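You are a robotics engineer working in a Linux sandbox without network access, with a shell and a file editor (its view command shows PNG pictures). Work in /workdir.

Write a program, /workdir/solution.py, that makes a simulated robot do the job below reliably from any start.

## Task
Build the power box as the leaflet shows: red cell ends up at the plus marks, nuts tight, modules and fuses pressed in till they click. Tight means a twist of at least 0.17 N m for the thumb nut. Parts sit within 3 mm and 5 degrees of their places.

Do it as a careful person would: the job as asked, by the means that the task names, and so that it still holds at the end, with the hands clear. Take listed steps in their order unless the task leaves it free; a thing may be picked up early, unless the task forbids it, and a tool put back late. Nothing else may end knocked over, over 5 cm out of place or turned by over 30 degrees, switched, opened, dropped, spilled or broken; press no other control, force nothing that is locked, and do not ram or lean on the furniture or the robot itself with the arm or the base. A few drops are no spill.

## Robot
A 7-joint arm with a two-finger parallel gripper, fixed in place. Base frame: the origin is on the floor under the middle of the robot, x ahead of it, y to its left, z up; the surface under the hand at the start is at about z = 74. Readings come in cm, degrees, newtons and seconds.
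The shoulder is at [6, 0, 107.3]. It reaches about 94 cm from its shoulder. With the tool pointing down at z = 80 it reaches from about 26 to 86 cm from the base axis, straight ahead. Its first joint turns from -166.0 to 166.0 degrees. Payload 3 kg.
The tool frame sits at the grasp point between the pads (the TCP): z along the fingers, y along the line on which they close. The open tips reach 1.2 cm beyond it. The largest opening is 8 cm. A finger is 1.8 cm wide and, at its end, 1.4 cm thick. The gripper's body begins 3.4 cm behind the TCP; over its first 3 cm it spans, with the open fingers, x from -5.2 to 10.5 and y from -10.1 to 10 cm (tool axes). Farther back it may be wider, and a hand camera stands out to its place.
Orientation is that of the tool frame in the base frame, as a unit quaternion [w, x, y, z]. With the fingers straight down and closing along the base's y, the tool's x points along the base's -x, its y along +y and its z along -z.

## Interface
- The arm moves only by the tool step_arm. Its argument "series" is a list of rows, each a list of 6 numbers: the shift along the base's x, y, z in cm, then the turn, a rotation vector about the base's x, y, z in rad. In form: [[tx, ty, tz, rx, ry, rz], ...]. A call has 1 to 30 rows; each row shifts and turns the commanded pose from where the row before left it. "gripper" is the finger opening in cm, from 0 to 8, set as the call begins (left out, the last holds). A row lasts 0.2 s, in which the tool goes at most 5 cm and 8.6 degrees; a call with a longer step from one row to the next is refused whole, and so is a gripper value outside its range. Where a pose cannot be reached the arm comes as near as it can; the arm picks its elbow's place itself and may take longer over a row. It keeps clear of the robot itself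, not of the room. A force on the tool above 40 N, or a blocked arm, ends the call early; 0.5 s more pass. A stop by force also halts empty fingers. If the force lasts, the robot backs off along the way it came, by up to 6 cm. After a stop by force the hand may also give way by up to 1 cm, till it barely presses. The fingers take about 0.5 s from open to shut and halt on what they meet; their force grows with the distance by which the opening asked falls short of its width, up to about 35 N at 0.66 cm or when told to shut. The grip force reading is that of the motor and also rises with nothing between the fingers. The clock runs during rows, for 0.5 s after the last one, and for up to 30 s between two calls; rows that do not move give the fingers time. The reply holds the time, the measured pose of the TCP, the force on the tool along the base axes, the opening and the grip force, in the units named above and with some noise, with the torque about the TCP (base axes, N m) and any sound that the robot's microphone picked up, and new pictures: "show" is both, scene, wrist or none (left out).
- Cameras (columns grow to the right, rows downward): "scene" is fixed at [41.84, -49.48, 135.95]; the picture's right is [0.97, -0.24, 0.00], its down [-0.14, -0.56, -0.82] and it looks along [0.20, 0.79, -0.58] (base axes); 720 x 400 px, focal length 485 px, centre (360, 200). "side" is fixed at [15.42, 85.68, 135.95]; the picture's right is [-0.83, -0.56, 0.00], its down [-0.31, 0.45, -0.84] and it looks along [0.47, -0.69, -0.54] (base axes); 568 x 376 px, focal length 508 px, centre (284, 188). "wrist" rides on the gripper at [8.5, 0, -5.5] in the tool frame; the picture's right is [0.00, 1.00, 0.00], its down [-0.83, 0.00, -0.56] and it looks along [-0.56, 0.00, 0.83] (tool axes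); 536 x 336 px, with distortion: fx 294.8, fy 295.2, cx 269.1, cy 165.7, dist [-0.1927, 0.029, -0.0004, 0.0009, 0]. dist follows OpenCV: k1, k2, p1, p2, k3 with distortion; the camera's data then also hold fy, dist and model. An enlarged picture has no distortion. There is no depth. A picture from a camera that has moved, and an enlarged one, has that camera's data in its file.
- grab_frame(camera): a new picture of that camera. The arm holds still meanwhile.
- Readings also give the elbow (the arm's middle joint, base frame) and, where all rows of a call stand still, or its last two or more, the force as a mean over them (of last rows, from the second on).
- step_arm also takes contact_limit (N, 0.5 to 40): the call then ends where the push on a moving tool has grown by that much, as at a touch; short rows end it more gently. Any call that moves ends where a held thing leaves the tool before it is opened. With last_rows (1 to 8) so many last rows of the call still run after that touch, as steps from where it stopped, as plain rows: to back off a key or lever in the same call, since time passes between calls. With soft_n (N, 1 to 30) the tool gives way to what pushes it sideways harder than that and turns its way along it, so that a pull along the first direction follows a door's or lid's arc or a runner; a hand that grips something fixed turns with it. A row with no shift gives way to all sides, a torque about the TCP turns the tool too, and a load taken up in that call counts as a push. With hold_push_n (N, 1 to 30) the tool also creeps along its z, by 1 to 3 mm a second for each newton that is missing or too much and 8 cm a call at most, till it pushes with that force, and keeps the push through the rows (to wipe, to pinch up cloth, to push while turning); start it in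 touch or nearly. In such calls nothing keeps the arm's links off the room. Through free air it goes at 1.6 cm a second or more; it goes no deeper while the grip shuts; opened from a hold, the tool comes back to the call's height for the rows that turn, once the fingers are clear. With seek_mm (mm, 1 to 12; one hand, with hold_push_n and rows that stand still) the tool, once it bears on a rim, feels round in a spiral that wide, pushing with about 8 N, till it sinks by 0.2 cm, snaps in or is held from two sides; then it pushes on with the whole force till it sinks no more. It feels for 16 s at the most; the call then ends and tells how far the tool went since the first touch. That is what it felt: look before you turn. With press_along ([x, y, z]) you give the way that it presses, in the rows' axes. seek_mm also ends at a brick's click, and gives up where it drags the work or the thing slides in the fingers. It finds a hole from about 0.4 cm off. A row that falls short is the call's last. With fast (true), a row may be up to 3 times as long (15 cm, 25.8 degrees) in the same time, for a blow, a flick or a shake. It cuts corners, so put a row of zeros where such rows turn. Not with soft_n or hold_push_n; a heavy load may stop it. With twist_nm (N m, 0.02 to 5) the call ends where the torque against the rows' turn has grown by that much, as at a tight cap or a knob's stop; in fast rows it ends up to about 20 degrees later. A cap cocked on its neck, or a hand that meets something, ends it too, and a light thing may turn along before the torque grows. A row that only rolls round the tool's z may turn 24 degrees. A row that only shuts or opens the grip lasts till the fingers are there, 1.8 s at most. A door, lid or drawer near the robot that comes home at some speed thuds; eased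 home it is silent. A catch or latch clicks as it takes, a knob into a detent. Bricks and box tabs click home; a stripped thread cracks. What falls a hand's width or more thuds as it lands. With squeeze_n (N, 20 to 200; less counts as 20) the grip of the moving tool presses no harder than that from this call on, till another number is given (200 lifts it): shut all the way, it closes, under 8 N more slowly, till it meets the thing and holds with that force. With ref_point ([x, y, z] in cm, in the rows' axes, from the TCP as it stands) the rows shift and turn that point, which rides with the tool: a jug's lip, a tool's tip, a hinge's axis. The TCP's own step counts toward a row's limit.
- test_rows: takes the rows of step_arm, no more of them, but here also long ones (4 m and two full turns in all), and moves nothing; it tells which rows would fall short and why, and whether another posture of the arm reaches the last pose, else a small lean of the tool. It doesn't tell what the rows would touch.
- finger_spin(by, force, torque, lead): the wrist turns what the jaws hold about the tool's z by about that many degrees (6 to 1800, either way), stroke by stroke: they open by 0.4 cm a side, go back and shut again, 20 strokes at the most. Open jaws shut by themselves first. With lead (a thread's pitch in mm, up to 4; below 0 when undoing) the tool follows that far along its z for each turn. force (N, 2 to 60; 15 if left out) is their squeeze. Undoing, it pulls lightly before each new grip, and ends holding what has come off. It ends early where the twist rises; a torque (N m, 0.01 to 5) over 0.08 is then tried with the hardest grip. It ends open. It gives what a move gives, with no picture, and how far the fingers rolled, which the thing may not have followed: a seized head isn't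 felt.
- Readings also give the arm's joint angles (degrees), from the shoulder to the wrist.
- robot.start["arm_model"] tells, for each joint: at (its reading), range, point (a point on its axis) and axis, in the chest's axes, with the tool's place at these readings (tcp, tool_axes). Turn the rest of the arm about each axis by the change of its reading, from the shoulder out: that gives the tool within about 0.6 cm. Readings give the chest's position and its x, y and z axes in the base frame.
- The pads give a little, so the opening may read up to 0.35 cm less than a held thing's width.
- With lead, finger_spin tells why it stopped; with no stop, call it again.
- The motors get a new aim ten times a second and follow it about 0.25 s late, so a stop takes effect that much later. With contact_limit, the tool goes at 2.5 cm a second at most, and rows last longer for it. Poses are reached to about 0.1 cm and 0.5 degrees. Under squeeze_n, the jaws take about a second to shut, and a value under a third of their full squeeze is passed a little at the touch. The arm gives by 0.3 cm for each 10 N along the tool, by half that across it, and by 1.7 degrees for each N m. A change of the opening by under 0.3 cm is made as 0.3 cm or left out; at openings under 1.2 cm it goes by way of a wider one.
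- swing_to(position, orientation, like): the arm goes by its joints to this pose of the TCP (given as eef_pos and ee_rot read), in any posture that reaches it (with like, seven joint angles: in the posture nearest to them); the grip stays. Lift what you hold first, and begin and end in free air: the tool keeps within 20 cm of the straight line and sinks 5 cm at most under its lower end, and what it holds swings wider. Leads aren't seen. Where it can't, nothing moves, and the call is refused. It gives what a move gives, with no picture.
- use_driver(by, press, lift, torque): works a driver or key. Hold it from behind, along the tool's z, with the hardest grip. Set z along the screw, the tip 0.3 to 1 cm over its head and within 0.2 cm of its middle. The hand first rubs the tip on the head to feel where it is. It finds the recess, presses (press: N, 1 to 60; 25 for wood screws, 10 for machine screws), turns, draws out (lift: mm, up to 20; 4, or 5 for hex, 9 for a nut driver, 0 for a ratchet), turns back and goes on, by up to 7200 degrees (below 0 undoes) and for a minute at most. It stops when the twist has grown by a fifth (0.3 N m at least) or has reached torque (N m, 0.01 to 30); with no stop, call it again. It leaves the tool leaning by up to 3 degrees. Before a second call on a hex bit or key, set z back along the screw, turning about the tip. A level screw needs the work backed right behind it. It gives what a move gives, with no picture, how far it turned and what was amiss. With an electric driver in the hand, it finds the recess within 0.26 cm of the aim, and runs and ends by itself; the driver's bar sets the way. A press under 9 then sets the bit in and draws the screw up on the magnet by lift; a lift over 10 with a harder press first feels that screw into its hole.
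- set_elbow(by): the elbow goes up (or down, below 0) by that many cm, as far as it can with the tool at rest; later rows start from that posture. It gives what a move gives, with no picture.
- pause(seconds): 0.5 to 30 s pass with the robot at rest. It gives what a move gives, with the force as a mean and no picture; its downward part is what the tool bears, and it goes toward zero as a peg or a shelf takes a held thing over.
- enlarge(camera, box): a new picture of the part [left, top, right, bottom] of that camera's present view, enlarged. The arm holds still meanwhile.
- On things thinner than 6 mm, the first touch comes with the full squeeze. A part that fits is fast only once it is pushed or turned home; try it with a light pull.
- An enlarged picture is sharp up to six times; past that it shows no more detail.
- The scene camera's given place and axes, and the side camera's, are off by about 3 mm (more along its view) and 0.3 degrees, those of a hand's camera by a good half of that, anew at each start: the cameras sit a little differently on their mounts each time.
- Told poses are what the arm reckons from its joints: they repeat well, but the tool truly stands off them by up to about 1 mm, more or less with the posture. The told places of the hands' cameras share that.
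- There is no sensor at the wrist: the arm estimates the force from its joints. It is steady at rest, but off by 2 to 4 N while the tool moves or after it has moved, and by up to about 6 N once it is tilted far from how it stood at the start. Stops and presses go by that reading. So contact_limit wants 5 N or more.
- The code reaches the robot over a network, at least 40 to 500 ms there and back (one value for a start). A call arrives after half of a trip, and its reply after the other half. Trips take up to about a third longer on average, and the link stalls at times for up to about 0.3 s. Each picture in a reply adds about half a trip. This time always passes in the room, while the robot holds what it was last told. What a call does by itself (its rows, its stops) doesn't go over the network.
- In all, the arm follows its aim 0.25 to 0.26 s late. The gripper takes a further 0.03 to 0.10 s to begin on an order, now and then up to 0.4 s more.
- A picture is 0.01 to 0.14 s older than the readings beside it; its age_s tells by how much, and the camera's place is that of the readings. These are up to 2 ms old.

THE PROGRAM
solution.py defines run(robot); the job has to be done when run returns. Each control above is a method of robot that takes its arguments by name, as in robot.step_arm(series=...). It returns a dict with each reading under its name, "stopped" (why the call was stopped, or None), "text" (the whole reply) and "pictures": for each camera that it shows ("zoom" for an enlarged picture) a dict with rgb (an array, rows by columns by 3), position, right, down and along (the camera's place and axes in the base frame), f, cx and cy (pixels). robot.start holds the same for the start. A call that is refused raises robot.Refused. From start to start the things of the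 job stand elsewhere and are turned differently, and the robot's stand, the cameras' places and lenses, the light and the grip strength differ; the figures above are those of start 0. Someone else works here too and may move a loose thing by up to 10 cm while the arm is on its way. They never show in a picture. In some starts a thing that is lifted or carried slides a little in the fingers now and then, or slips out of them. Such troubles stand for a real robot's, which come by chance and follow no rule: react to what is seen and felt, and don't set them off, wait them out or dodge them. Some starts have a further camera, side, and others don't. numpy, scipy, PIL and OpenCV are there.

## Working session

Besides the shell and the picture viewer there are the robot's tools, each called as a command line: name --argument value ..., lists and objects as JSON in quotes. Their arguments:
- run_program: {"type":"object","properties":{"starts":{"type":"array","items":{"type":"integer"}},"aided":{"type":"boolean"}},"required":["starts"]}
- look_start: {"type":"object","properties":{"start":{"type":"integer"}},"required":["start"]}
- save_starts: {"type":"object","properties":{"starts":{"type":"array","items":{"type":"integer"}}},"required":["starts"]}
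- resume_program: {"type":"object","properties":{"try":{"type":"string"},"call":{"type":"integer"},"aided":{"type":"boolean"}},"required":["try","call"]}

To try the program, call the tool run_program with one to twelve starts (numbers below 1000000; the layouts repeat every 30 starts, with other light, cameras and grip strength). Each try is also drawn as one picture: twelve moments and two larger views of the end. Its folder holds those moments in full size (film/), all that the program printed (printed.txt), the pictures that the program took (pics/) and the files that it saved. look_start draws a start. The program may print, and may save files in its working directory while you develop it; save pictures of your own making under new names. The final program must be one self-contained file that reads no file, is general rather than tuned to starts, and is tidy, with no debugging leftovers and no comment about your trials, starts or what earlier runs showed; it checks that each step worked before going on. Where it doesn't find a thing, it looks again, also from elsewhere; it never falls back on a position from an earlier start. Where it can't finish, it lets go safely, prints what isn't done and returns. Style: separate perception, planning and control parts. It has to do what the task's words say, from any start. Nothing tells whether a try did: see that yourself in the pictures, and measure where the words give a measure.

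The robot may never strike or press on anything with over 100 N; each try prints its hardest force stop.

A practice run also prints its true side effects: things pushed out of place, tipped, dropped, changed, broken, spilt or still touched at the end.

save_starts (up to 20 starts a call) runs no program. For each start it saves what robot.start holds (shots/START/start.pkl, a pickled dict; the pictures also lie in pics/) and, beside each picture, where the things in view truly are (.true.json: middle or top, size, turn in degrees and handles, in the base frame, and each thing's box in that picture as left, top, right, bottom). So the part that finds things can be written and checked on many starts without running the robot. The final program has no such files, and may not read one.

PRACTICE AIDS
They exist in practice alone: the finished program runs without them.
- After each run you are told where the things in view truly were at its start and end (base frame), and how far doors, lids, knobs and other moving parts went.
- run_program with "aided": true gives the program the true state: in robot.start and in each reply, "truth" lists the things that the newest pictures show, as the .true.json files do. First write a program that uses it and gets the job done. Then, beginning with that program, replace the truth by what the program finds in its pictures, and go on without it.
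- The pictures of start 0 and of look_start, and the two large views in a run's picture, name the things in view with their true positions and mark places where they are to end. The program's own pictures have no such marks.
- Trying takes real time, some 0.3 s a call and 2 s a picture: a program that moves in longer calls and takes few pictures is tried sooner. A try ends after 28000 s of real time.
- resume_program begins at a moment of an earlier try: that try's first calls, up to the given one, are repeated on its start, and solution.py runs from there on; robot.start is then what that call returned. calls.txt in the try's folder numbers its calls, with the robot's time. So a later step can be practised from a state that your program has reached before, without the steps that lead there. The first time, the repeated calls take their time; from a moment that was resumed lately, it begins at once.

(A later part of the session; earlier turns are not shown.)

View /workdir/runs/067_start20/film.png

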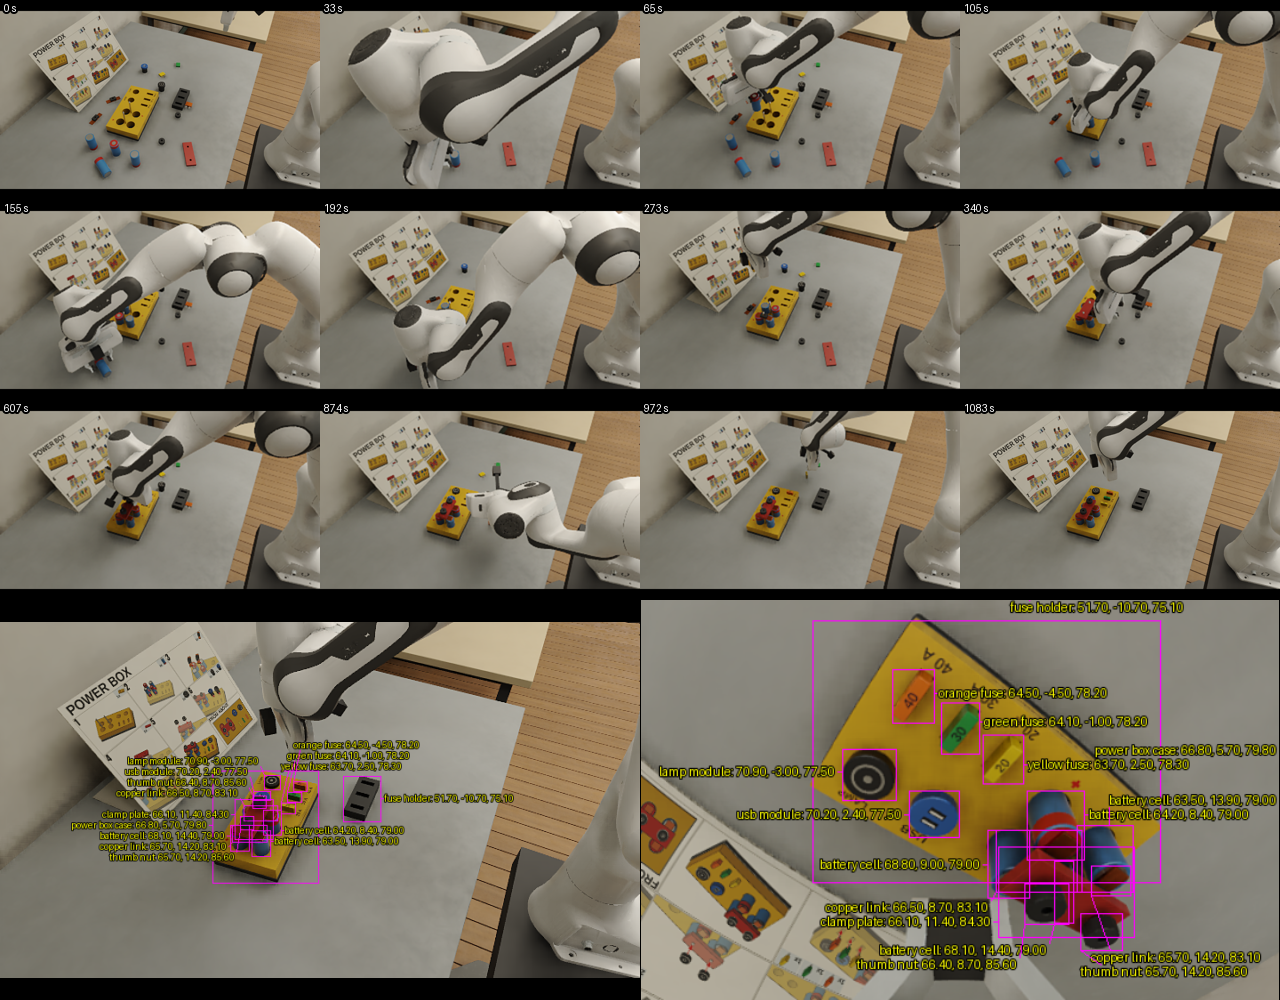

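run_program --starts '[2003,2010,2042,2074,2106,2138,2171,2203,2236,2268,2301,2336]' --aided false

```text
start 2003: the simulator could not run this start; take another

start 2010: the program ran to its end; ended at 1142 s after 417 calls; force stops 1, the hardest at 41 N; side effects: none; picture: runs/068_start2010/film.png
truly, at the start (base frame, cm): power box case middle [65.7, 19.0, 79.8], turned -82.0 degrees; battery cell middle [62.2, 41.0, 77.5], turned 30.0 degrees; battery cell middle [70.8, 37.7, 75.6], turned -121.0 degrees; battery cell middle [66.1, 51.3, 75.6], turned -97.0 degrees; battery cell middle [73.3, 44.7, 77.5], turned 29.0 degrees; copper link middle [69.1, 56.4, 74.6], turned 90.0 degrees; copper link middle [50.7, 42.0, 74.6], turned 27.0 degrees; clamp plate middle [50.3, 11.5, 74.5], turned 15.0 degrees; thumb nut middle [50.6, 33.8, 74.8], turned 94.0 degrees; thumb nut middle [51.4, 22.8, 74.8], turned -38.0 degrees; yellow fuse middle [56.0, -5.2, 76.1], turned -103.0 degrees; green fuse middle [72.7, -8.0, 74.4], turned 147.0 degrees; orange fuse middle [65.3, -2.1, 74.4], turned -91.0 degrees; usb module middle [80.7, -4.1, 76.0], turned 99.0 degrees; lamp module middle [81.9, 8.4, 76.0], turned -37.0 degrees
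truly, at the end (base frame, cm): power box case middle [65.6, 19.0, 79.8], turned -82.0 degrees; battery cell middle [62.1, 27.1, 79.0], turned 21.0 degrees; battery cell middle [66.7, 27.8, 79.0], turned 112.0 degrees; battery cell middle [63.0, 21.7, 79.0], turned 158.0 degrees; battery cell middle [67.5, 22.3, 79.0], turned 96.0 degrees; copper link middle [65.2, 22.0, 83.1], turned 99.0 degrees; copper link middle [64.4, 27.5, 83.1], turned 98.0 degrees; clamp plate middle [64.8, 24.7, 84.3], turned 99.0 degrees; thumb nut middle [65.2, 22.0, 85.6], turned 68.0 degrees; thumb nut middle [64.4, 27.5, 85.6], turned -171.0 degrees; yellow fuse middle [62.6, 15.7, 78.3], turned -82.0 degrees; green fuse middle [63.1, 12.2, 78.2], turned -82.0 degrees; orange fuse middle [63.6, 8.8, 78.2], turned -82.0 degrees; usb module middle [69.2, 15.8, 77.5], turned -81.0 degrees; lamp module middle [70.0, 10.4, 77.5], turned -29.0 degrees; fuse holder middle [56.0, -5.2, 75.1], turned -103.0 degrees
in place: a cell with its red end down
in place: a cell with its red end down
in place: a cell with its red end up
in place: a cell with its red end up
in place: a copper link
in place: a copper link
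in place: the clamp plate
in place: a thumb nut
in place: a thumb nut
in place: the lamp module
in place: the usb module
in place: the yellow fuse
in place: the orange fuse
in place: the green fuse
the power box is built

start 2042: the program ran to its end; ended at 1100 s after 424 calls; force stops 0; side effects: none; picture: runs/068_start2042/film.png
truly, at the start (base frame, cm): power box case middle [66.0, 5.5, 79.8], turned -91.0 degrees; battery cell middle [66.9, 23.2, 77.5], turned 10.0 degrees; battery cell middle [80.5, 22.3, 75.6], turned 12.0 degrees; battery cell middle [74.7, 22.1, 77.5], turned -85.0 degrees; battery cell middle [60.4, 32.7, 77.5], turned -20.0 degrees; copper link middle [47.4, 20.3, 74.6], turned -78.0 degrees; copper link middle [74.2, 38.9, 74.6], turned 164.0 degrees; clamp plate middle [47.6, 2.6, 74.5], turned -84.0 degrees; thumb nut middle [46.3, 13.8, 74.8], turned -81.0 degrees; thumb nut middle [54.2, 10.1, 74.8], turned 79.0 degrees; yellow fuse middle [54.9, -15.9, 74.4], turned 19.0 degrees; green fuse middle [56.1, -32.9, 74.4], turned 144.0 degrees; orange fuse middle [70.2, -15.2, 74.4], turned -6.0 degrees; usb module middle [71.5, -24.0, 76.0], turned 159.0 degrees; lamp module middle [80.4, -11.9, 76.0], turned 166.0 degrees; fuse holder middle [63.0, -18.5, 75.1], turned -90.0 degrees
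truly, at the end (base frame, cm): power box case middle [66.1, 5.5, 79.8], turned -91.0 degrees; battery cell middle [63.9, 14.1, 79.0], turned 10.0 degrees; battery cell middle [63.8, 8.6, 79.0], turned 172.0 degrees; battery cell middle [68.4, 14.1, 79.0], turned -85.0 degrees; battery cell middle [68.5, 8.6, 79.0], turned -36.0 degrees; copper link middle [66.3, 14.1, 83.1], turned -91.0 degrees; copper link middle [66.1, 8.6, 83.1], turned 89.0 degrees; clamp plate middle [66.2, 11.3, 84.3], turned -91.0 degrees; thumb nut middle [66.1, 8.5, 85.6], turned -165.0 degrees; thumb nut middle [66.2, 14.1, 85.6], turned 46.0 degrees; yellow fuse middle [62.5, 2.8, 78.2], turned -91.0 degrees; green fuse middle [62.5, -0.7, 78.2], turned 89.0 degrees; orange fuse middle [62.4, -4.2, 78.2], turned -91.0 degrees; usb module middle [69.0, 1.8, 77.5], turned -91.0 degrees; lamp module middle [68.9, -3.6, 77.6], turned 166.0 degrees; fuse holder middle [63.0, -18.5, 75.1], turned -90.0 degrees
in place: a cell with its red end down
in place: a cell with its red end up
in place: a cell with its red end down
in place: a cell with its red end up
in place: a copper link
in place: a copper link
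in place: the clamp plate
in place: a thumb nut
in place: a thumb nut
in place: the lamp module
in place: the usb module
in place: the orange fuse
in place: the yellow fuse
setback: the green fuse slipped out of the fingers
in place: the green fuse
the power box is built

start 2074: the program ran to its end; ended at 1086 s after 430 calls; force stops 0; side effects: none; picture: runs/068_start2074/film.png
truly, at the start (base frame, cm): power box case middle [66.8, 14.9, 79.8], turned -88.0 degrees; battery cell middle [71.8, 31.7, 77.5], turned 7.0 degrees; battery cell middle [81.9, 31.6, 75.6], turned 149.0 degrees; battery cell middle [57.5, 34.7, 75.6], turned 20.0 degrees; battery cell middle [58.8, 44.0, 77.5], turned -3.0 degrees; copper link middle [50.3, 27.0, 74.6], turned 97.0 degrees; copper link middle [79.3, 20.2, 74.6], turned 73.0 degrees; clamp plate middle [51.9, 0.0, 74.5], turned 8.0 degrees; thumb nut middle [52.9, 8.1, 74.8], turned 13.0 degrees; thumb nut middle [51.0, 18.7, 74.8], turned -66.0 degrees; yellow fuse middle [73.7, -11.2, 74.4], turned 162.0 degrees; green fuse middle [57.6, -18.4, 74.4], turned -85.0 degrees; orange fuse middle [71.0, -2.8, 74.4], turned 158.0 degrees; usb module middle [83.0, -11.3, 76.0], turned -123.0 degrees; lamp module middle [76.8, -4.8, 76.0], turned 175.0 degrees
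truly, at the end (base frame, cm): power box case middle [66.7, 14.8, 79.8], turned -87.0 degrees; battery cell middle [64.1, 23.2, 79.0], turned 38.0 degrees; battery cell middle [64.4, 17.8, 79.0], turned 104.0 degrees; battery cell middle [68.6, 23.5, 79.0], turned -177.0 degrees; battery cell middle [68.9, 18.0, 79.0], turned -31.0 degrees; copper link middle [66.6, 17.8, 83.1], turned 93.0 degrees; copper link middle [66.3, 23.4, 83.1], turned 93.0 degrees; clamp plate middle [66.5, 20.7, 84.3], turned 94.0 degrees; thumb nut middle [66.3, 23.4, 85.6], turned -101.0 degrees; thumb nut middle [66.6, 17.8, 85.6], turned -84.0 degrees; yellow fuse middle [63.4, 11.9, 78.2], turned -87.0 degrees; green fuse middle [63.5, 8.4, 78.2], turned -87.0 degrees; orange fuse middle [63.7, 4.9, 78.2], turned 93.0 degrees; usb module middle [69.9, 11.3, 77.5], turned -88.0 degrees; lamp module middle [70.2, 5.9, 77.5], turned 177.0 degrees; fuse holder middle [63.0, -8.5, 75.1], turned -90.0 degrees
in place: a cell with its red end down
in place: a cell with its red end down
in place: a cell with its red end up
in place: a cell with its red end up
in place: a copper link
in place: a copper link
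in place: the clamp plate
in place: a thumb nut
in place: a thumb nut
in place: the lamp module
in place: the usb module
in place: the orange fuse
in place: the yellow fuse
in place: the green fuse
the power box is built

start 2106: the program ran to its end; ended at 1207 s after 416 calls; force stops 0; side effects: none; picture: runs/068_start2106/film.png
truly, at the start (base frame, cm): power box case middle [76.6, 9.3, 79.8], turned -96.0 degrees; battery cell middle [70.3, 31.5, 77.5], turned -5.0 degrees; battery cell middle [80.1, 30.5, 77.5], turned -97.0 degrees; battery cell middle [65.5, 38.4, 75.6], turned -96.0 degrees; battery cell middle [72.1, 26.3, 77.5], turned -10.0 degrees; copper link middle [57.0, 0.2, 74.6], turned -55.0 degrees; copper link middle [60.7, 30.8, 74.6], turned -15.0 degrees; clamp plate middle [60.8, 11.0, 74.5], turned 76.0 degrees; thumb nut middle [57.3, 23.2, 74.8], turned 86.0 degrees; thumb nut middle [52.3, 11.4, 74.8], turned 53.0 degrees; yellow fuse middle [51.7, -11.4, 74.4], turned -114.0 degrees; green fuse middle [58.1, -20.5, 74.4], turned 92.0 degrees; orange fuse middle [59.4, -9.1, 74.4], turned 168.0 degrees; usb module middle [75.0, -9.8, 76.0], turned 115.0 degrees; lamp module middle [84.1, -9.8, 76.0], turned 134.0 degrees
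truly, at the end (base frame, cm): power box case middle [76.6, 9.3, 79.8], turned -96.0 degrees; battery cell middle [79.3, 12.0, 79.0], turned -27.0 degrees; battery cell middle [79.8, 17.6, 79.0], turned -103.0 degrees; battery cell middle [74.6, 12.6, 79.0], turned 98.0 degrees; battery cell middle [75.3, 18.0, 79.0], turned -16.0 degrees; copper link middle [77.6, 17.8, 83.1], turned -96.0 degrees; copper link middle [77.0, 12.3, 83.1], turned -97.0 degrees; clamp plate middle [77.2, 15.0, 84.3], turned 84.0 degrees; thumb nut middle [77.6, 17.9, 85.6], turned -69.0 degrees; thumb nut middle [77.0, 12.3, 85.6], turned 54.0 degrees; yellow fuse middle [72.8, 6.9, 78.2], turned -96.0 degrees; green fuse middle [72.5, 3.4, 78.2], turned 84.0 degrees; orange fuse middle [72.1, -0.1, 78.2], turned 84.0 degrees; usb module middle [79.2, 5.3, 77.5], turned -96.0 degrees; lamp module middle [78.6, -0.1, 77.5], turned 144.0 degrees; fuse holder middle [68.0, -13.5, 75.1], turned -90.0 degrees
in place: a cell with its red end down
in place: a cell with its red end up
in place: a cell with its red end down
in place: a cell with its red end up
in place: a copper link
setback: the copper link slipped out of the fingers
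in place: a copper link
in place: the clamp plate
in place: a thumb nut
in place: a thumb nut
in place: the usb module
in place: the lamp module
setback: the orange fuse is not where it was
in place: the orange fuse
in place: the yellow fuse
in place: the green fuse
the power box is built

start 2138: the program ran to its end; ended at 1427 s after 484 calls; force stops 1, the hardest at 48 N; side effects: none; picture: runs/068_start2138/film.png
truly, at the start (base frame, cm): power box case middle [76.4, 8.2, 79.8], turned -90.0 degrees; battery cell middle [65.3, 17.2, 77.5], turned -23.0 degrees; battery cell middle [79.4, 27.0, 75.6], turned -113.0 degrees; battery cell middle [59.7, 37.4, 75.6], turned 162.0 degrees; battery cell middle [70.3, 38.2, 77.5], turned -14.0 degrees; copper link middle [61.8, -1.1, 74.6], turned 151.0 degrees; copper link middle [53.3, 20.7, 74.6], turned 73.0 degrees; clamp plate middle [58.4, 10.9, 74.5], turned -101.0 degrees; thumb nut middle [44.1, 25.1, 74.8], turned -129.0 degrees; thumb nut middle [49.0, 2.7, 74.8], turned 42.0 degrees; yellow fuse middle [45.1, -7.2, 74.4], turned 123.0 degrees; green fuse middle [79.6, -11.1, 74.4], turned -178.0 degrees; orange fuse middle [53.7, -6.8, 74.4], turned -10.0 degrees; usb module middle [85.2, -16.7, 76.0], turned 93.0 degrees; lamp module middle [72.5, -12.3, 76.0], turned -169.0 degrees; fuse holder middle [63.0, -13.5, 75.1], turned -90.0 degrees
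truly, at the end (base frame, cm): power box case middle [76.3, 8.2, 79.8], turned -90.0 degrees; battery cell middle [73.9, 16.8, 79.0], turned -22.0 degrees; battery cell middle [78.5, 16.9, 79.0], turned 85.0 degrees; battery cell middle [74.0, 11.2, 79.0], turned 75.0 degrees; battery cell middle [78.5, 11.3, 79.0], turned -30.0 degrees; copper link middle [76.3, 16.9, 83.1], turned 92.0 degrees; copper link middle [76.3, 11.3, 83.1], turned 91.0 degrees; clamp plate middle [76.2, 14.1, 84.3], turned -90.0 degrees; thumb nut middle [76.3, 11.2, 85.6], turned 134.0 degrees; thumb nut middle [76.2, 16.8, 85.6], turned 21.0 degrees; yellow fuse middle [72.8, 5.4, 78.2], turned 91.0 degrees; green fuse middle [72.8, 1.9, 78.2], turned 90.0 degrees; orange fuse middle [72.9, -1.6, 78.2], turned 90.0 degrees; usb module middle [79.3, 4.6, 77.5], turned -89.0 degrees; lamp module middle [79.4, -0.8, 77.5], turned -154.0 degrees; power box leaflet middle [97.6, 9.4, 87.3], turned -92.0 degrees
in place: a cell with its red end down
in place: a cell with its red end down
in place: a cell with its red end up
in place: a cell with its red end up
setback: the copper link slipped out of the fingers
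in place: a copper link
in place: a copper link
in place: the clamp plate
in place: a thumb nut
in place: a thumb nut
in place: the lamp module
in place: the usb module
in place: the green fuse
in place: the orange fuse
in place: the yellow fuse
the power box is built

start 2171: the program ran to its end; ended at 1188 s after 455 calls; force stops 1, the hardest at 40 N; side effects: none; picture: runs/068_start2171/film.png
truly, at the start (base frame, cm): power box case middle [68.1, -13.1, 79.8], turned -92.0 degrees; battery cell middle [66.6, 4.0, 77.5], turned -8.0 degrees; battery cell middle [79.4, -3.4, 77.5], turned -92.0 degrees; battery cell middle [60.9, 8.2, 75.6], turned 5.0 degrees; battery cell middle [74.6, 11.1, 77.5], turned 30.0 degrees; copper link middle [83.8, 4.5, 74.6], turned 107.0 degrees; copper link middle [80.6, 16.7, 74.6], turned -16.0 degrees; clamp plate middle [48.1, -14.5, 74.5], turned -5.0 degrees; thumb nut middle [57.0, -7.9, 74.8], turned 167.0 degrees; thumb nut middle [52.6, 2.6, 74.8], turned -84.0 degrees; yellow fuse middle [54.7, -38.2, 74.4], turned 91.0 degrees; green fuse middle [70.1, -45.1, 74.4], turned -68.0 degrees; orange fuse middle [49.9, -31.8, 74.4], turned 143.0 degrees; usb module middle [77.4, -39.5, 76.0], turned 3.0 degrees; lamp module middle [71.0, -31.1, 76.0], turned -153.0 degrees
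truly, at the end (base frame, cm): power box case middle [67.9, -13.0, 79.8], turned -91.0 degrees; battery cell middle [65.7, -4.4, 79.0], turned -10.0 degrees; battery cell middle [70.4, -4.6, 79.0], turned -94.0 degrees; battery cell middle [65.7, -10.0, 79.0], turned -136.0 degrees; battery cell middle [70.3, -10.1, 79.0], turned 14.0 degrees; copper link middle [68.1, -4.4, 83.1], turned 88.0 degrees; copper link middle [67.9, -10.0, 83.1], turned -91.0 degrees; clamp plate middle [68.0, -7.3, 84.3], turned 90.0 degrees; thumb nut middle [68.1, -4.4, 85.6], turned 39.0 degrees; thumb nut middle [68.0, -10.0, 85.6], turned -87.0 degrees; yellow fuse middle [64.3, -15.8, 78.2], turned -92.0 degrees; green fuse middle [64.3, -19.3, 78.2], turned -91.0 degrees; orange fuse middle [64.2, -22.8, 78.2], turned -91.0 degrees; usb module middle [70.8, -16.8, 77.5], turned -92.0 degrees; lamp module middle [70.7, -22.2, 77.5], turned -139.0 degrees; fuse holder middle [63.0, -38.5, 75.1], turned -90.0 degrees
in place: a cell with its red end up
in place: a cell with its red end down
in place: a cell with its red end down
in place: a cell with its red end up
in place: a copper link
in place: a copper link
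in place: the clamp plate
in place: a thumb nut
in place: a thumb nut
in place: the lamp module
in place: the usb module
in place: the orange fuse
in place: the yellow fuse
in place: the green fuse
the power box is built

start 2203: the program ran to its end; ended at 1195 s after 471 calls; force stops 2, the hardest at 40 N; side effects: none; picture: runs/068_start2203/film.png
truly, at the start (base frame, cm): power box case middle [69.0, 17.7, 79.8], turned 1.0 degrees; battery cell middle [57.6, 39.5, 77.5], turned -30.0 degrees; battery cell middle [67.6, 35.2, 75.6], turned 81.0 degrees; battery cell middle [66.3, 46.4, 75.6], turned 161.0 degrees; battery cell middle [80.5, 42.0, 77.5], turned -23.0 degrees; copper link middle [40.4, 36.3, 74.6], turned -172.0 degrees; copper link middle [64.3, 54.6, 74.6], turned -151.0 degrees; clamp plate middle [72.6, -19.9, 74.5], turned -90.0 degrees; thumb nut middle [63.7, 29.4, 74.8], turned -35.0 degrees; thumb nut middle [50.4, 12.0, 74.8], turned -180.0 degrees; yellow fuse middle [75.2, -7.0, 74.4], turned -67.0 degrees; green fuse middle [69.5, -3.7, 74.4], turned -84.0 degrees; orange fuse middle [70.9, 2.9, 74.4], turned -160.0 degrees; usb module middle [89.4, -10.0, 76.0], turned 22.0 degrees; lamp module middle [77.7, 1.2, 76.0], turned 114.0 degrees
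truly, at the end (base frame, cm): power box case middle [68.8, 17.6, 79.8], turned 0.0 degrees; battery cell middle [60.3, 15.3, 79.0], turned -45.0 degrees; battery cell middle [60.2, 19.9, 79.0], turned -41.0 degrees; battery cell middle [65.9, 15.4, 79.0], turned 93.0 degrees; battery cell middle [65.8, 19.9, 79.0], turned -112.0 degrees; copper link middle [60.3, 17.5, 83.1], turned -180.0 degrees; copper link middle [65.8, 17.7, 83.1], turned -179.0 degrees; clamp plate middle [63.1, 17.5, 84.3], turned -179.0 degrees; thumb nut middle [60.2, 17.6, 85.6], turned -142.0 degrees; thumb nut middle [65.8, 17.6, 85.6], turned -164.0 degrees; yellow fuse middle [71.6, 14.2, 78.2], turned 0.0 degrees; green fuse middle [75.2, 14.2, 78.2], turned 1.0 degrees; orange fuse middle [78.7, 14.2, 78.2], turned 1.0 degrees; usb module middle [72.5, 20.7, 77.5], turned 0.0 degrees; lamp module middle [77.9, 20.7, 77.5], turned 130.0 degrees; power box leaflet middle [96.5, 18.5, 87.3], turned -87.0 degrees
in place: a cell with its red end down
in place: a cell with its red end down
in place: a cell with its red end up
in place: a cell with its red end up
in place: a copper link
in place: a copper link
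in place: the clamp plate
in place: a thumb nut
in place: a thumb nut
in place: the lamp module
in place: the usb module
in place: the orange fuse
in place: the yellow fuse
in place: the green fuse
the power box is built

start 2236: the program ran to its end; ended at 1076 s after 416 calls; force stops 0; side effects: none; picture: runs/068_start2236/film.png
truly, at the start (base frame, cm): power box case middle [65.8, 8.5, 79.8], turned -90.0 degrees; battery cell middle [61.5, 28.3, 77.5], turned 5.0 degrees; battery cell middle [78.7, 20.6, 75.6], turned 94.0 degrees; battery cell middle [62.0, 34.2, 77.5], turned -76.0 degrees; battery cell middle [71.7, 38.0, 77.5], turned -35.0 degrees; copper link middle [51.0, 36.7, 74.6], turned 151.0 degrees; copper link middle [80.2, 1.7, 74.6], turned 138.0 degrees; clamp plate middle [44.9, 25.9, 74.5], turned 82.0 degrees; thumb nut middle [48.2, 12.2, 74.8], turned -115.0 degrees; thumb nut middle [49.4, 5.6, 74.8], turned -124.0 degrees; yellow fuse middle [56.1, -9.9, 74.4], turned 99.0 degrees; green fuse middle [56.1, -20.5, 74.4], turned -141.0 degrees; orange fuse middle [50.4, -5.5, 76.1], turned -74.0 degrees; usb module middle [80.5, -13.2, 76.0], turned -96.0 degrees; lamp module middle [64.8, -13.6, 76.0], turned -3.0 degrees; fuse holder middle [51.5, -9.4, 75.1], turned -74.0 degrees
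truly, at the end (base frame, cm): power box case middle [65.7, 8.6, 79.8], turned -90.0 degrees; battery cell middle [63.3, 17.1, 79.0], turned -11.0 degrees; battery cell middle [63.4, 11.5, 79.0], turned 162.0 degrees; battery cell middle [67.9, 17.2, 79.0], turned -90.0 degrees; battery cell middle [68.0, 11.6, 79.0], turned -50.0 degrees; copper link middle [65.7, 11.6, 83.1], turned 90.0 degrees; copper link middle [65.6, 17.2, 83.1], turned 90.0 degrees; clamp plate middle [65.7, 14.4, 84.3], turned 91.0 degrees; thumb nut middle [65.7, 17.2, 85.6], turned 125.0 degrees; thumb nut middle [65.7, 11.6, 85.6], turned -113.0 degrees; yellow fuse middle [62.2, 5.7, 78.2], turned 90.0 degrees; green fuse middle [62.3, 2.2, 78.2], turned -90.0 degrees; orange fuse middle [62.3, -1.3, 78.2], turned -89.0 degrees; usb module middle [68.8, 4.9, 77.5], turned -89.0 degrees; lamp module middle [68.8, -0.5, 77.5], turned 13.0 degrees; fuse holder middle [51.5, -9.4, 75.1], turned -74.0 degrees
in place: a cell with its red end down
in place: a cell with its red end up
in place: a cell with its red end down
in place: a cell with its red end up
in place: a copper link
in place: a copper link
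in place: the clamp plate
setback: the thumb nut is not where it was
in place: a thumb nut
in place: a thumb nut
in place: the lamp module
in place: the usb module
in place: the orange fuse
in place: the yellow fuse
in place: the green fuse
the power box is built

start 2268: the program ran to its end; ended at 1198 s after 419 calls; force stops 1, the hardest at 40 N; side effects: none; picture: runs/068_start2268/film.png
truly, at the start (base frame, cm): power box case middle [76.8, 11.2, 79.8], turned 88.0 degrees; battery cell middle [62.0, 24.7, 77.5], turned 6.0 degrees; battery cell middle [83.0, 29.8, 75.6], turned 173.0 degrees; battery cell middle [70.1, 30.5, 77.5], turned -104.0 degrees; battery cell middle [69.3, 39.7, 77.5], turned 8.0 degrees; copper link middle [45.9, 25.3, 74.6], turned 110.0 degrees; copper link middle [63.0, 8.2, 74.6], turned 126.0 degrees; clamp plate middle [45.9, 13.4, 74.5], turned 20.0 degrees; thumb nut middle [56.6, 13.3, 74.8], turned -33.0 degrees; thumb nut middle [64.1, 16.9, 74.8], turned 77.0 degrees; yellow fuse middle [80.0, -22.7, 74.4], turned 19.0 degrees; green fuse middle [65.4, -21.0, 74.4], turned 81.0 degrees; orange fuse middle [63.6, -6.1, 76.1], turned -116.0 degrees; usb module middle [75.8, -15.6, 76.0], turned -70.0 degrees; lamp module middle [75.2, -9.1, 76.0], turned -65.0 degrees; fuse holder middle [61.8, -9.7, 75.1], turned -116.0 degrees
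truly, at the end (base frame, cm): power box case middle [76.8, 11.2, 79.8], turned 88.0 degrees; battery cell middle [78.9, 2.5, 79.0], turned -12.0 degrees; battery cell middle [79.1, 8.2, 79.0], turned -148.0 degrees; battery cell middle [74.2, 2.7, 79.0], turned -121.0 degrees; battery cell middle [74.5, 8.3, 79.0], turned -9.0 degrees; copper link middle [76.7, 8.3, 83.1], turned 89.0 degrees; copper link middle [76.6, 2.6, 83.1], turned 88.0 degrees; clamp plate middle [76.6, 5.5, 84.3], turned 89.0 degrees; thumb nut middle [76.7, 8.2, 85.6], turned -126.0 degrees; thumb nut middle [76.5, 2.6, 85.6], turned 33.0 degrees; yellow fuse middle [80.4, 13.9, 78.2], turned -92.0 degrees; green fuse middle [80.5, 17.4, 78.2], turned 89.0 degrees; orange fuse middle [80.6, 20.9, 78.2], turned -91.0 degrees; usb module middle [73.9, 15.0, 77.5], turned 88.0 degrees; lamp module middle [74.1, 20.4, 77.5], turned -36.0 degrees; power box leaflet middle [103.8, 12.6, 87.3], turned -88.0 degrees
in place: a cell with its red end down
in place: a cell with its red end up
in place: a cell with its red end down
in place: a cell with its red end up
in place: a copper link
in place: a copper link
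in place: the clamp plate
in place: a thumb nut
in place: a thumb nut
in place: the lamp module
in place: the usb module
in place: the orange fuse
in place: the yellow fuse
setback: the green fuse is not where it was
in place: the green fuse
the power box is built

start 2301: the program ran to its end; ended at 1187 s after 450 calls; force stops 0; side effects: none; picture: runs/068_start2301/film.png
truly, at the start (base frame, cm): 
truly, at the end (base frame, cm): power box case middle [70.3, 11.7, 79.8], turned -98.0 degrees; battery cell middle [69.2, 20.5, 79.0], turned 17.0 degrees; battery cell middle [68.5, 15.0, 79.0], turned 165.0 degrees; battery cell middle [73.7, 20.0, 79.0], turned 142.0 degrees; battery cell middle [72.9, 14.4, 79.0], turned -2.0 degrees; copper link middle [70.7, 14.7, 83.1], turned -98.0 degrees; copper link middle [71.5, 20.2, 83.1], turned -97.0 degrees; clamp plate middle [71.1, 17.4, 84.3], turned -98.0 degrees; thumb nut middle [71.5, 20.2, 85.6], turned -9.0 degrees; thumb nut middle [70.7, 14.7, 85.6], turned 73.0 degrees; yellow fuse middle [66.4, 9.4, 78.2], turned -98.0 degrees; green fuse middle [66.0, 5.9, 78.2], turned -98.0 degrees; orange fuse middle [65.5, 2.5, 78.2], turned 83.0 degrees; usb module middle [72.8, 7.6, 77.5], turned -98.0 degrees; lamp module middle [72.0, 2.3, 77.5], turned 158.0 degrees; power box leaflet middle [93.4, 3.4, 87.3], turned -95.0 degrees
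in place: a cell with its red end down
in place: a cell with its red end down
in place: a cell with its red end up
in place: a cell with its red end up
in place: a copper link
in place: a copper link
in place: the clamp plate
in place: a thumb nut
in place: a thumb nut
in place: the lamp module
in place: the usb module
in place: the yellow fuse
in place: the orange fuse
in place: the green fuse
the power box is built

start 2336: the program ran to its end; ended at 1042 s after 383 calls; force stops 1, the hardest at 40 N; side effects: none; picture: runs/068_start2336/film.png
truly, at the start (base frame, cm): power box case middle [55.2, 47.1, 79.8], turned -46.0 degrees; battery cell middle [45.7, 65.0, 77.5], turned 45.0 degrees; battery cell middle [58.1, 68.6, 75.6], turned -75.0 degrees; battery cell middle [37.1, 56.6, 75.6], turned -113.0 degrees; battery cell middle [49.0, 70.0, 77.5], turned 30.0 degrees; copper link middle [34.6, 72.0, 74.6], turned 107.0 degrees; copper link middle [25.8, 54.5, 74.6], turned -177.0 degrees; clamp plate middle [48.8, 31.9, 74.5], turned -157.0 degrees; thumb nut middle [39.7, 34.8, 74.8], turned 90.0 degrees; thumb nut middle [34.1, 50.8, 74.8], turned -57.0 degrees; yellow fuse middle [64.7, 24.8, 76.1], turned -68.0 degrees; green fuse middle [73.3, 18.4, 74.4], turned 36.0 degrees; orange fuse middle [63.2, 28.5, 76.1], turned -68.0 degrees; usb module middle [71.6, 33.5, 76.0], turned -179.0 degrees; lamp module middle [74.1, 54.0, 76.0], turned -173.0 degrees
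truly, at the end (base frame, cm): power box case middle [55.3, 47.1, 79.8], turned -46.0 degrees; battery cell middle [47.6, 51.6, 79.0], turned 49.0 degrees; battery cell middle [51.6, 47.6, 79.0], turned 163.0 degrees; battery cell middle [50.9, 54.9, 79.0], turned 165.0 degrees; battery cell middle [54.8, 50.8, 79.0], turned -105.0 degrees; copper link middle [53.2, 49.3, 83.1], turned 135.0 degrees; copper link middle [49.2, 53.3, 83.1], turned 134.0 degrees; clamp plate middle [51.2, 51.2, 84.3], turned -45.0 degrees; thumb nut middle [49.3, 53.2, 85.6], turned 55.0 degrees; thumb nut middle [53.2, 49.2, 85.6], turned -176.0 degrees; yellow fuse middle [54.7, 42.6, 78.3], turned -46.0 degrees; green fuse middle [57.2, 40.1, 78.2], turned -46.0 degrees; orange fuse middle [59.6, 37.6, 78.2], turned -45.0 degrees; usb module middle [60.0, 46.5, 77.5], turned -46.0 degrees; lamp module middle [63.8, 42.6, 77.5], turned 157.0 degrees; fuse holder middle [64.6, 24.8, 75.1], turned -68.0 degrees
in place: a cell with its red end down
in place: a cell with its red end down
in place: a cell with its red end up
in place: a cell with its red end up
in place: a copper link
in place: a copper link
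in place: the clamp plate
in place: a thumb nut
in place: a thumb nut
in place: the lamp module
in place: the usb module
in place: the orange fuse
in place: the yellow fuse
in place: the green fuse
the power box is built
```

```bash
cd /workdir && md5sum solution.py dev/final_candidate_2.py && ls runs/068_start2010 runs/068_start2010/film | head -50 && ls runs/068_start2010/pics | wc -l && ls runs/068_start2010/pics | head -12 && grep -n "finger_spin" runs/068_start2010/calls.txt | cut -c1-400 && sed -n 1,60p src/65_steps.py && grep -n "WELLS\|POSTS\|SLOTS\|_SEAT\|HOLE" src/20_models.py
```

```text
f0f4452504db2fb97b3df6c0b3a25919  solution.py
f0f4452504db2fb97b3df6c0b3a25919  dev/final_candidate_2.py
runs/068_start2010:
calls.txt
film
film.png
pics
printed.txt
solution.py

runs/068_start2010/film:
00_0s.png
01_39s.png
02_70s.png
03_115s.png
04_148s.png
05_210s.png
06_264s.png
07_367s.png
08_565s.png
09_874s.png
10_1021s.png
11_1142s.png
188
000_scene.json
000_scene.png
000_side.json
000_side.png
000_wrist.json
000_wrist.png
002_zoom.json
002_zoom.png
006_zoom.json
006_zoom.png
007_zoom.json
007_zoom.png
178:178 428.5 s finger_spin
179:179 488.2 s finger_spin
180:180 536.0 s finger_spin
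181:181 548.1 s finger_spin
201:201 643.9 s finger_spin
202:202 702.0 s finger_spin
203:203 735.5 s finger_spin
204:204 747.6 s finger_spin


# ======================================================================================
# Planning: the build, and the way of each part to its seat
# ======================================================================================

class Seat:
    """Where a part belongs, in the case's frame.

    The hand brings it from 'rise' above to 'proud' above that place; there it drops in, or is pressed or screwed.
    """

    def __init__(self, name, kind, place, proud, rise):
        self.name, self.kind, self.place, self.proud, self.rise = name, kind, place, proud, rise
        self.rest = kind.rests[0 if place[2, 2] > 0 else 1]

    def targets(self, case):
        return [case @ shift(z=self.proud) @ self.place @ turn(Z, yaw) for yaw in range(0, 360, self.kind.period or 15)]


def build_steps(plus_wells):
    """The leaflet's steps in their order; within a step the order is free."""
    cell_top = WELL_FLOOR + CELL_LENGTH
    plate_bottom = cell_top + LINK_HEIGHT
    cells = [Seat("a cell with its red end up", CELL, shift(*well, WELL_FLOOR), 0.7, 3.2) if well in plus_wells else
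             Seat("a cell with its red end down", CELL, shift(*well, cell_top) @ UPSIDE_DOWN, 0.7, 3.2)
             for well in WELLS]
    return [cells,
            [Seat("a copper link", LINK, shift(x, 0, cell_top), 0.0, 4.0) for x in POST_X],
            [Seat("the clamp plate", PLATE, shift(np.mean(POST_X), 0, plate_bottom), 0.0, 2.7)],
            [Seat("a thumb nut", NUT, shift(x, 0, plate_bottom + PLATE_HEIGHT), 0.6, 1.2) for x in POST_X],
            [Seat("the " + kind.name, kind, shift(*MODULE_HOLES[kind.name], DECK - MODULE_STEM), 1.15, 2.8)
             for kind in (USB, LAMP)],
            [Seat("the " + kind.name, kind, shift(*FUSE_SLOTS[kind.name], 2.5), 0.6, 2.3) for kind in FUSES]]


def quarter_turns(where, rest):
    """How many quarter turns of its own z lie between a part's pose and a way of resting."""
    return round(abs(np.degrees(np.arccos(np.clip(where[2, 2], -1, 1)) - np.arccos(np.clip(rest[2, 2], -1, 1)))) / 90)


def leaning(kind, rest, lean):
    """The poses that lean away from a rest by an angle, and from which the part falls back into it."""
    def tipped(axis, angle):
        return kind.resting(turn(axis, angle) @ rest)

    def height(axis, angle):
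        return apply(tipped(axis, angle), kind.middle)[2]

    if not lean:
        return [rest]
    axes = [rest[:3, :3] @ axis for axis in (X, -X, Y, -Y)]
    return [tipped(a, lean) for a in axes if abs(a[2]) < 0.1 and height(a, 1.3 * lean) > height(a, 1.2 * lean)]


class Strategy:
    """Chooses the next transfer: to the seat, or first to a free spot to turn the part or make room."""

    STAGING_RISE = 1.5

25:WELLS = [(x, y) for x in POST_X for y in (2.3, -2.3)]
26:MODULE_HOLES = {"usb module": (3.7, 3.0), "lamp module": (9.1, 3.0)}
27:FUSE_SLOTS = {"yellow fuse": (2.8, -3.5), "green fuse": (6.3, -3.5), "orange fuse": (9.8, -3.5)}
28:HOLDER_SLOTS = (-4.0, 0.0, 4.0)
92:    solids += [disc(1.667, DECK, "well", at=at) for at in WELLS]
93:    solids += [disc(1.45, DECK, "well", at=at) for at in MODULE_HOLES.values()]
94:    solids += [patch(at, (1.0, 3.0), DECK, "well") for at in FUSE_SLOTS.values()]
144:    slots = [patch((x, 0), (1.08, 3.09), HOLDER_TOP, "black hole") for x in HOLDER_SLOTS]
```

```bash
cd /workdir && cat src/47_checks.py; grep -n "def plus_wells" -A28 src/*.py | cut -c1-150
```

```text
# ======================================================================================
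# Perception: close looks at the work
# ======================================================================================

def plus_wells(views, case):
    """For each post, the well beside it whose mark is the red plus."""
    grid = np.mgrid[-0.4:0.4:5j, -0.4:0.4:5j].reshape(2, -1).T

    def redness(view, x, y):
        pixels = view.project(apply(case, np.c_[grid + (x, y), np.full(len(grid), DECK)]))
        red, green, _ = sample(view.rgb, pixels[None])[0].T
        return np.mean((red - green) / (red + green + 1.0))

    sides = [np.median([redness(view, x, 5.1) - redness(view, x, -5.1) for view in views]) for x in POST_X]
    return [(x, y) for x, y in WELLS if y * sides[POST_X.index(x)] > 0]


def held_pose(view, kind, expected, tool, others):
    """The pose of a part between the fingers, where it may have slid down and turned; and its edges' support.

    Bare metal mirrors what is near it, so its edges are left out. Against a ground of its own colour
    a part has hardly any edges, and is taken to be where it is expected.
    """
    solids = [Solid(s.vertices, "unknown") if s.colour in ("steel", "brass") else s for s in kind.solids]
    if len(expected_edges(view, solids, expected, others)[0]) < 16:
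        return expected, 1.0
    axes, spin = tool[:3, :3], 4.0 if kind is USB else 0.5
    best = fit(view, solids, expected, (0.1, 0.03, 0.06, 0.3, 0.5, spin), others, 0.2, axes)
    if best[1] < 0.85:
        guesses = [nudged(tool, np.r_[0, 0, -drop, axes @ (0, np.radians(angle), 0)]) @ inverse(tool) @ expected
                   for drop, angle in ((0.3, 0), (0.55, 0), (0.8, 0), (0.45, 6), (0.45, -6))]
        fits = [fit(view, solids, guess, (0.15, 0.03, 0.15, 0.3, 3.0, spin), others, 0.3, axes) for guess in guesses]
        slid = [(where, support) for where, support in fits if support > max(0.75, best[1] + 0.1)
                and apply(where, kind.middle)[2] < apply(expected, kind.middle)[2] - 0.25]
        best = max(slid, key=lambda result: result[1], default=best)
    return best


def seated_pose(view, kind, place, heights, others):
    """The pose of a part that is in its place but may stand proud or be turned; and its edges' support."""
    freedom = (0.05, 0.05, 0.5, 0.5, 0.5, 5.0 if kind.period else 1e-3)
    fits = [fit(view, kind.solids, raised(place, height), freedom, others, 0.3) for height in heights]
    return max(fits, key=lambda result: result[1] - 0.05 * (result[0] - place)[2, 3])
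src/47_checks.py:7:def plus_wells(views, case):
src/47_checks.py-8-    """For each post, the well beside it whose mark is the red plus."""
src/47_checks.py-9-    grid = np.mgrid[-0.4:0.4:5j, -0.4:0.4:5j].reshape(2, -1).T
src/47_checks.py-10-
src/47_checks.py-11-    def redness(view, x, y):
src/47_checks.py-12-        pixels = view.project(apply(case, np.c_[grid + (x, y), np.full(len(grid), DECK)]))
src/47_checks.py-13-        red, green, _ = sample(view.rgb, pixels[None])[0].T
src/47_checks.py-14-        return np.mean((red - green) / (red + green + 1.0))
src/47_checks.py-15-
src/47_checks.py-16-    sides = [np.median([redness(view, x, 5.1) - redness(view, x, -5.1) for view in views]) for x in POST_X]
src/47_checks.py-17-    return [(x, y) for x, y in WELLS if y * sides[POST_X.index(x)] > 0]
src/47_checks.py-18-
src/47_checks.py-19-
src/47_checks.py-20-def held_pose(view, kind, expected, tool, others):
src/47_checks.py-21-    """The pose of a part between the fingers, where it may have slid down and turned; and its edges' support.
src/47_checks.py-22-
src/47_checks.py-23-    Bare metal mirrors what is near it, so its edges are left out. Against a ground of its own colour
src/47_checks.py-24-    a part has hardly any edges, and is taken to be where it is expected.
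src/47_checks.py-25-    """
src/47_checks.py-26-    solids = [Solid(s.vertices, "unknown") if s.colour in ("steel", "brass") else s for s in kind.solids]
src/47_checks.py-27-    if len(expected_edges(view, solids, expected, others)[0]) < 16:
src/47_checks.py-28-        return expected, 1.0
src/47_checks.py-29-    axes, spin = tool[:3, :3], 4.0 if kind is USB else 0.5
src/47_checks.py-30-    best = fit(view, solids, expected, (0.1, 0.03, 0.06, 0.3, 0.5, spin), others, 0.2, axes)
src/47_checks.py-31-    if best[1] < 0.85:
src/47_checks.py-32-        guesses = [nudged(tool, np.r_[0, 0, -drop, axes @ (0, np.radians(angle), 0)]) @ inverse(tool) @ expected
src/47_checks.py-33-                   for drop, angle in ((0.3, 0), (0.55, 0), (0.8, 0), (0.45, 6), (0.45, -6))]
src/47_checks.py-34-        fits = [fit(view, solids, guess, (0.15, 0.03, 0.15, 0.3, 3.0, spin), others, 0.3, axes) for guess in guesses]
src/47_checks.py-35-        slid = [(where, support) for where, support in fits if support > max(0.75, best[1] + 0.1)
```

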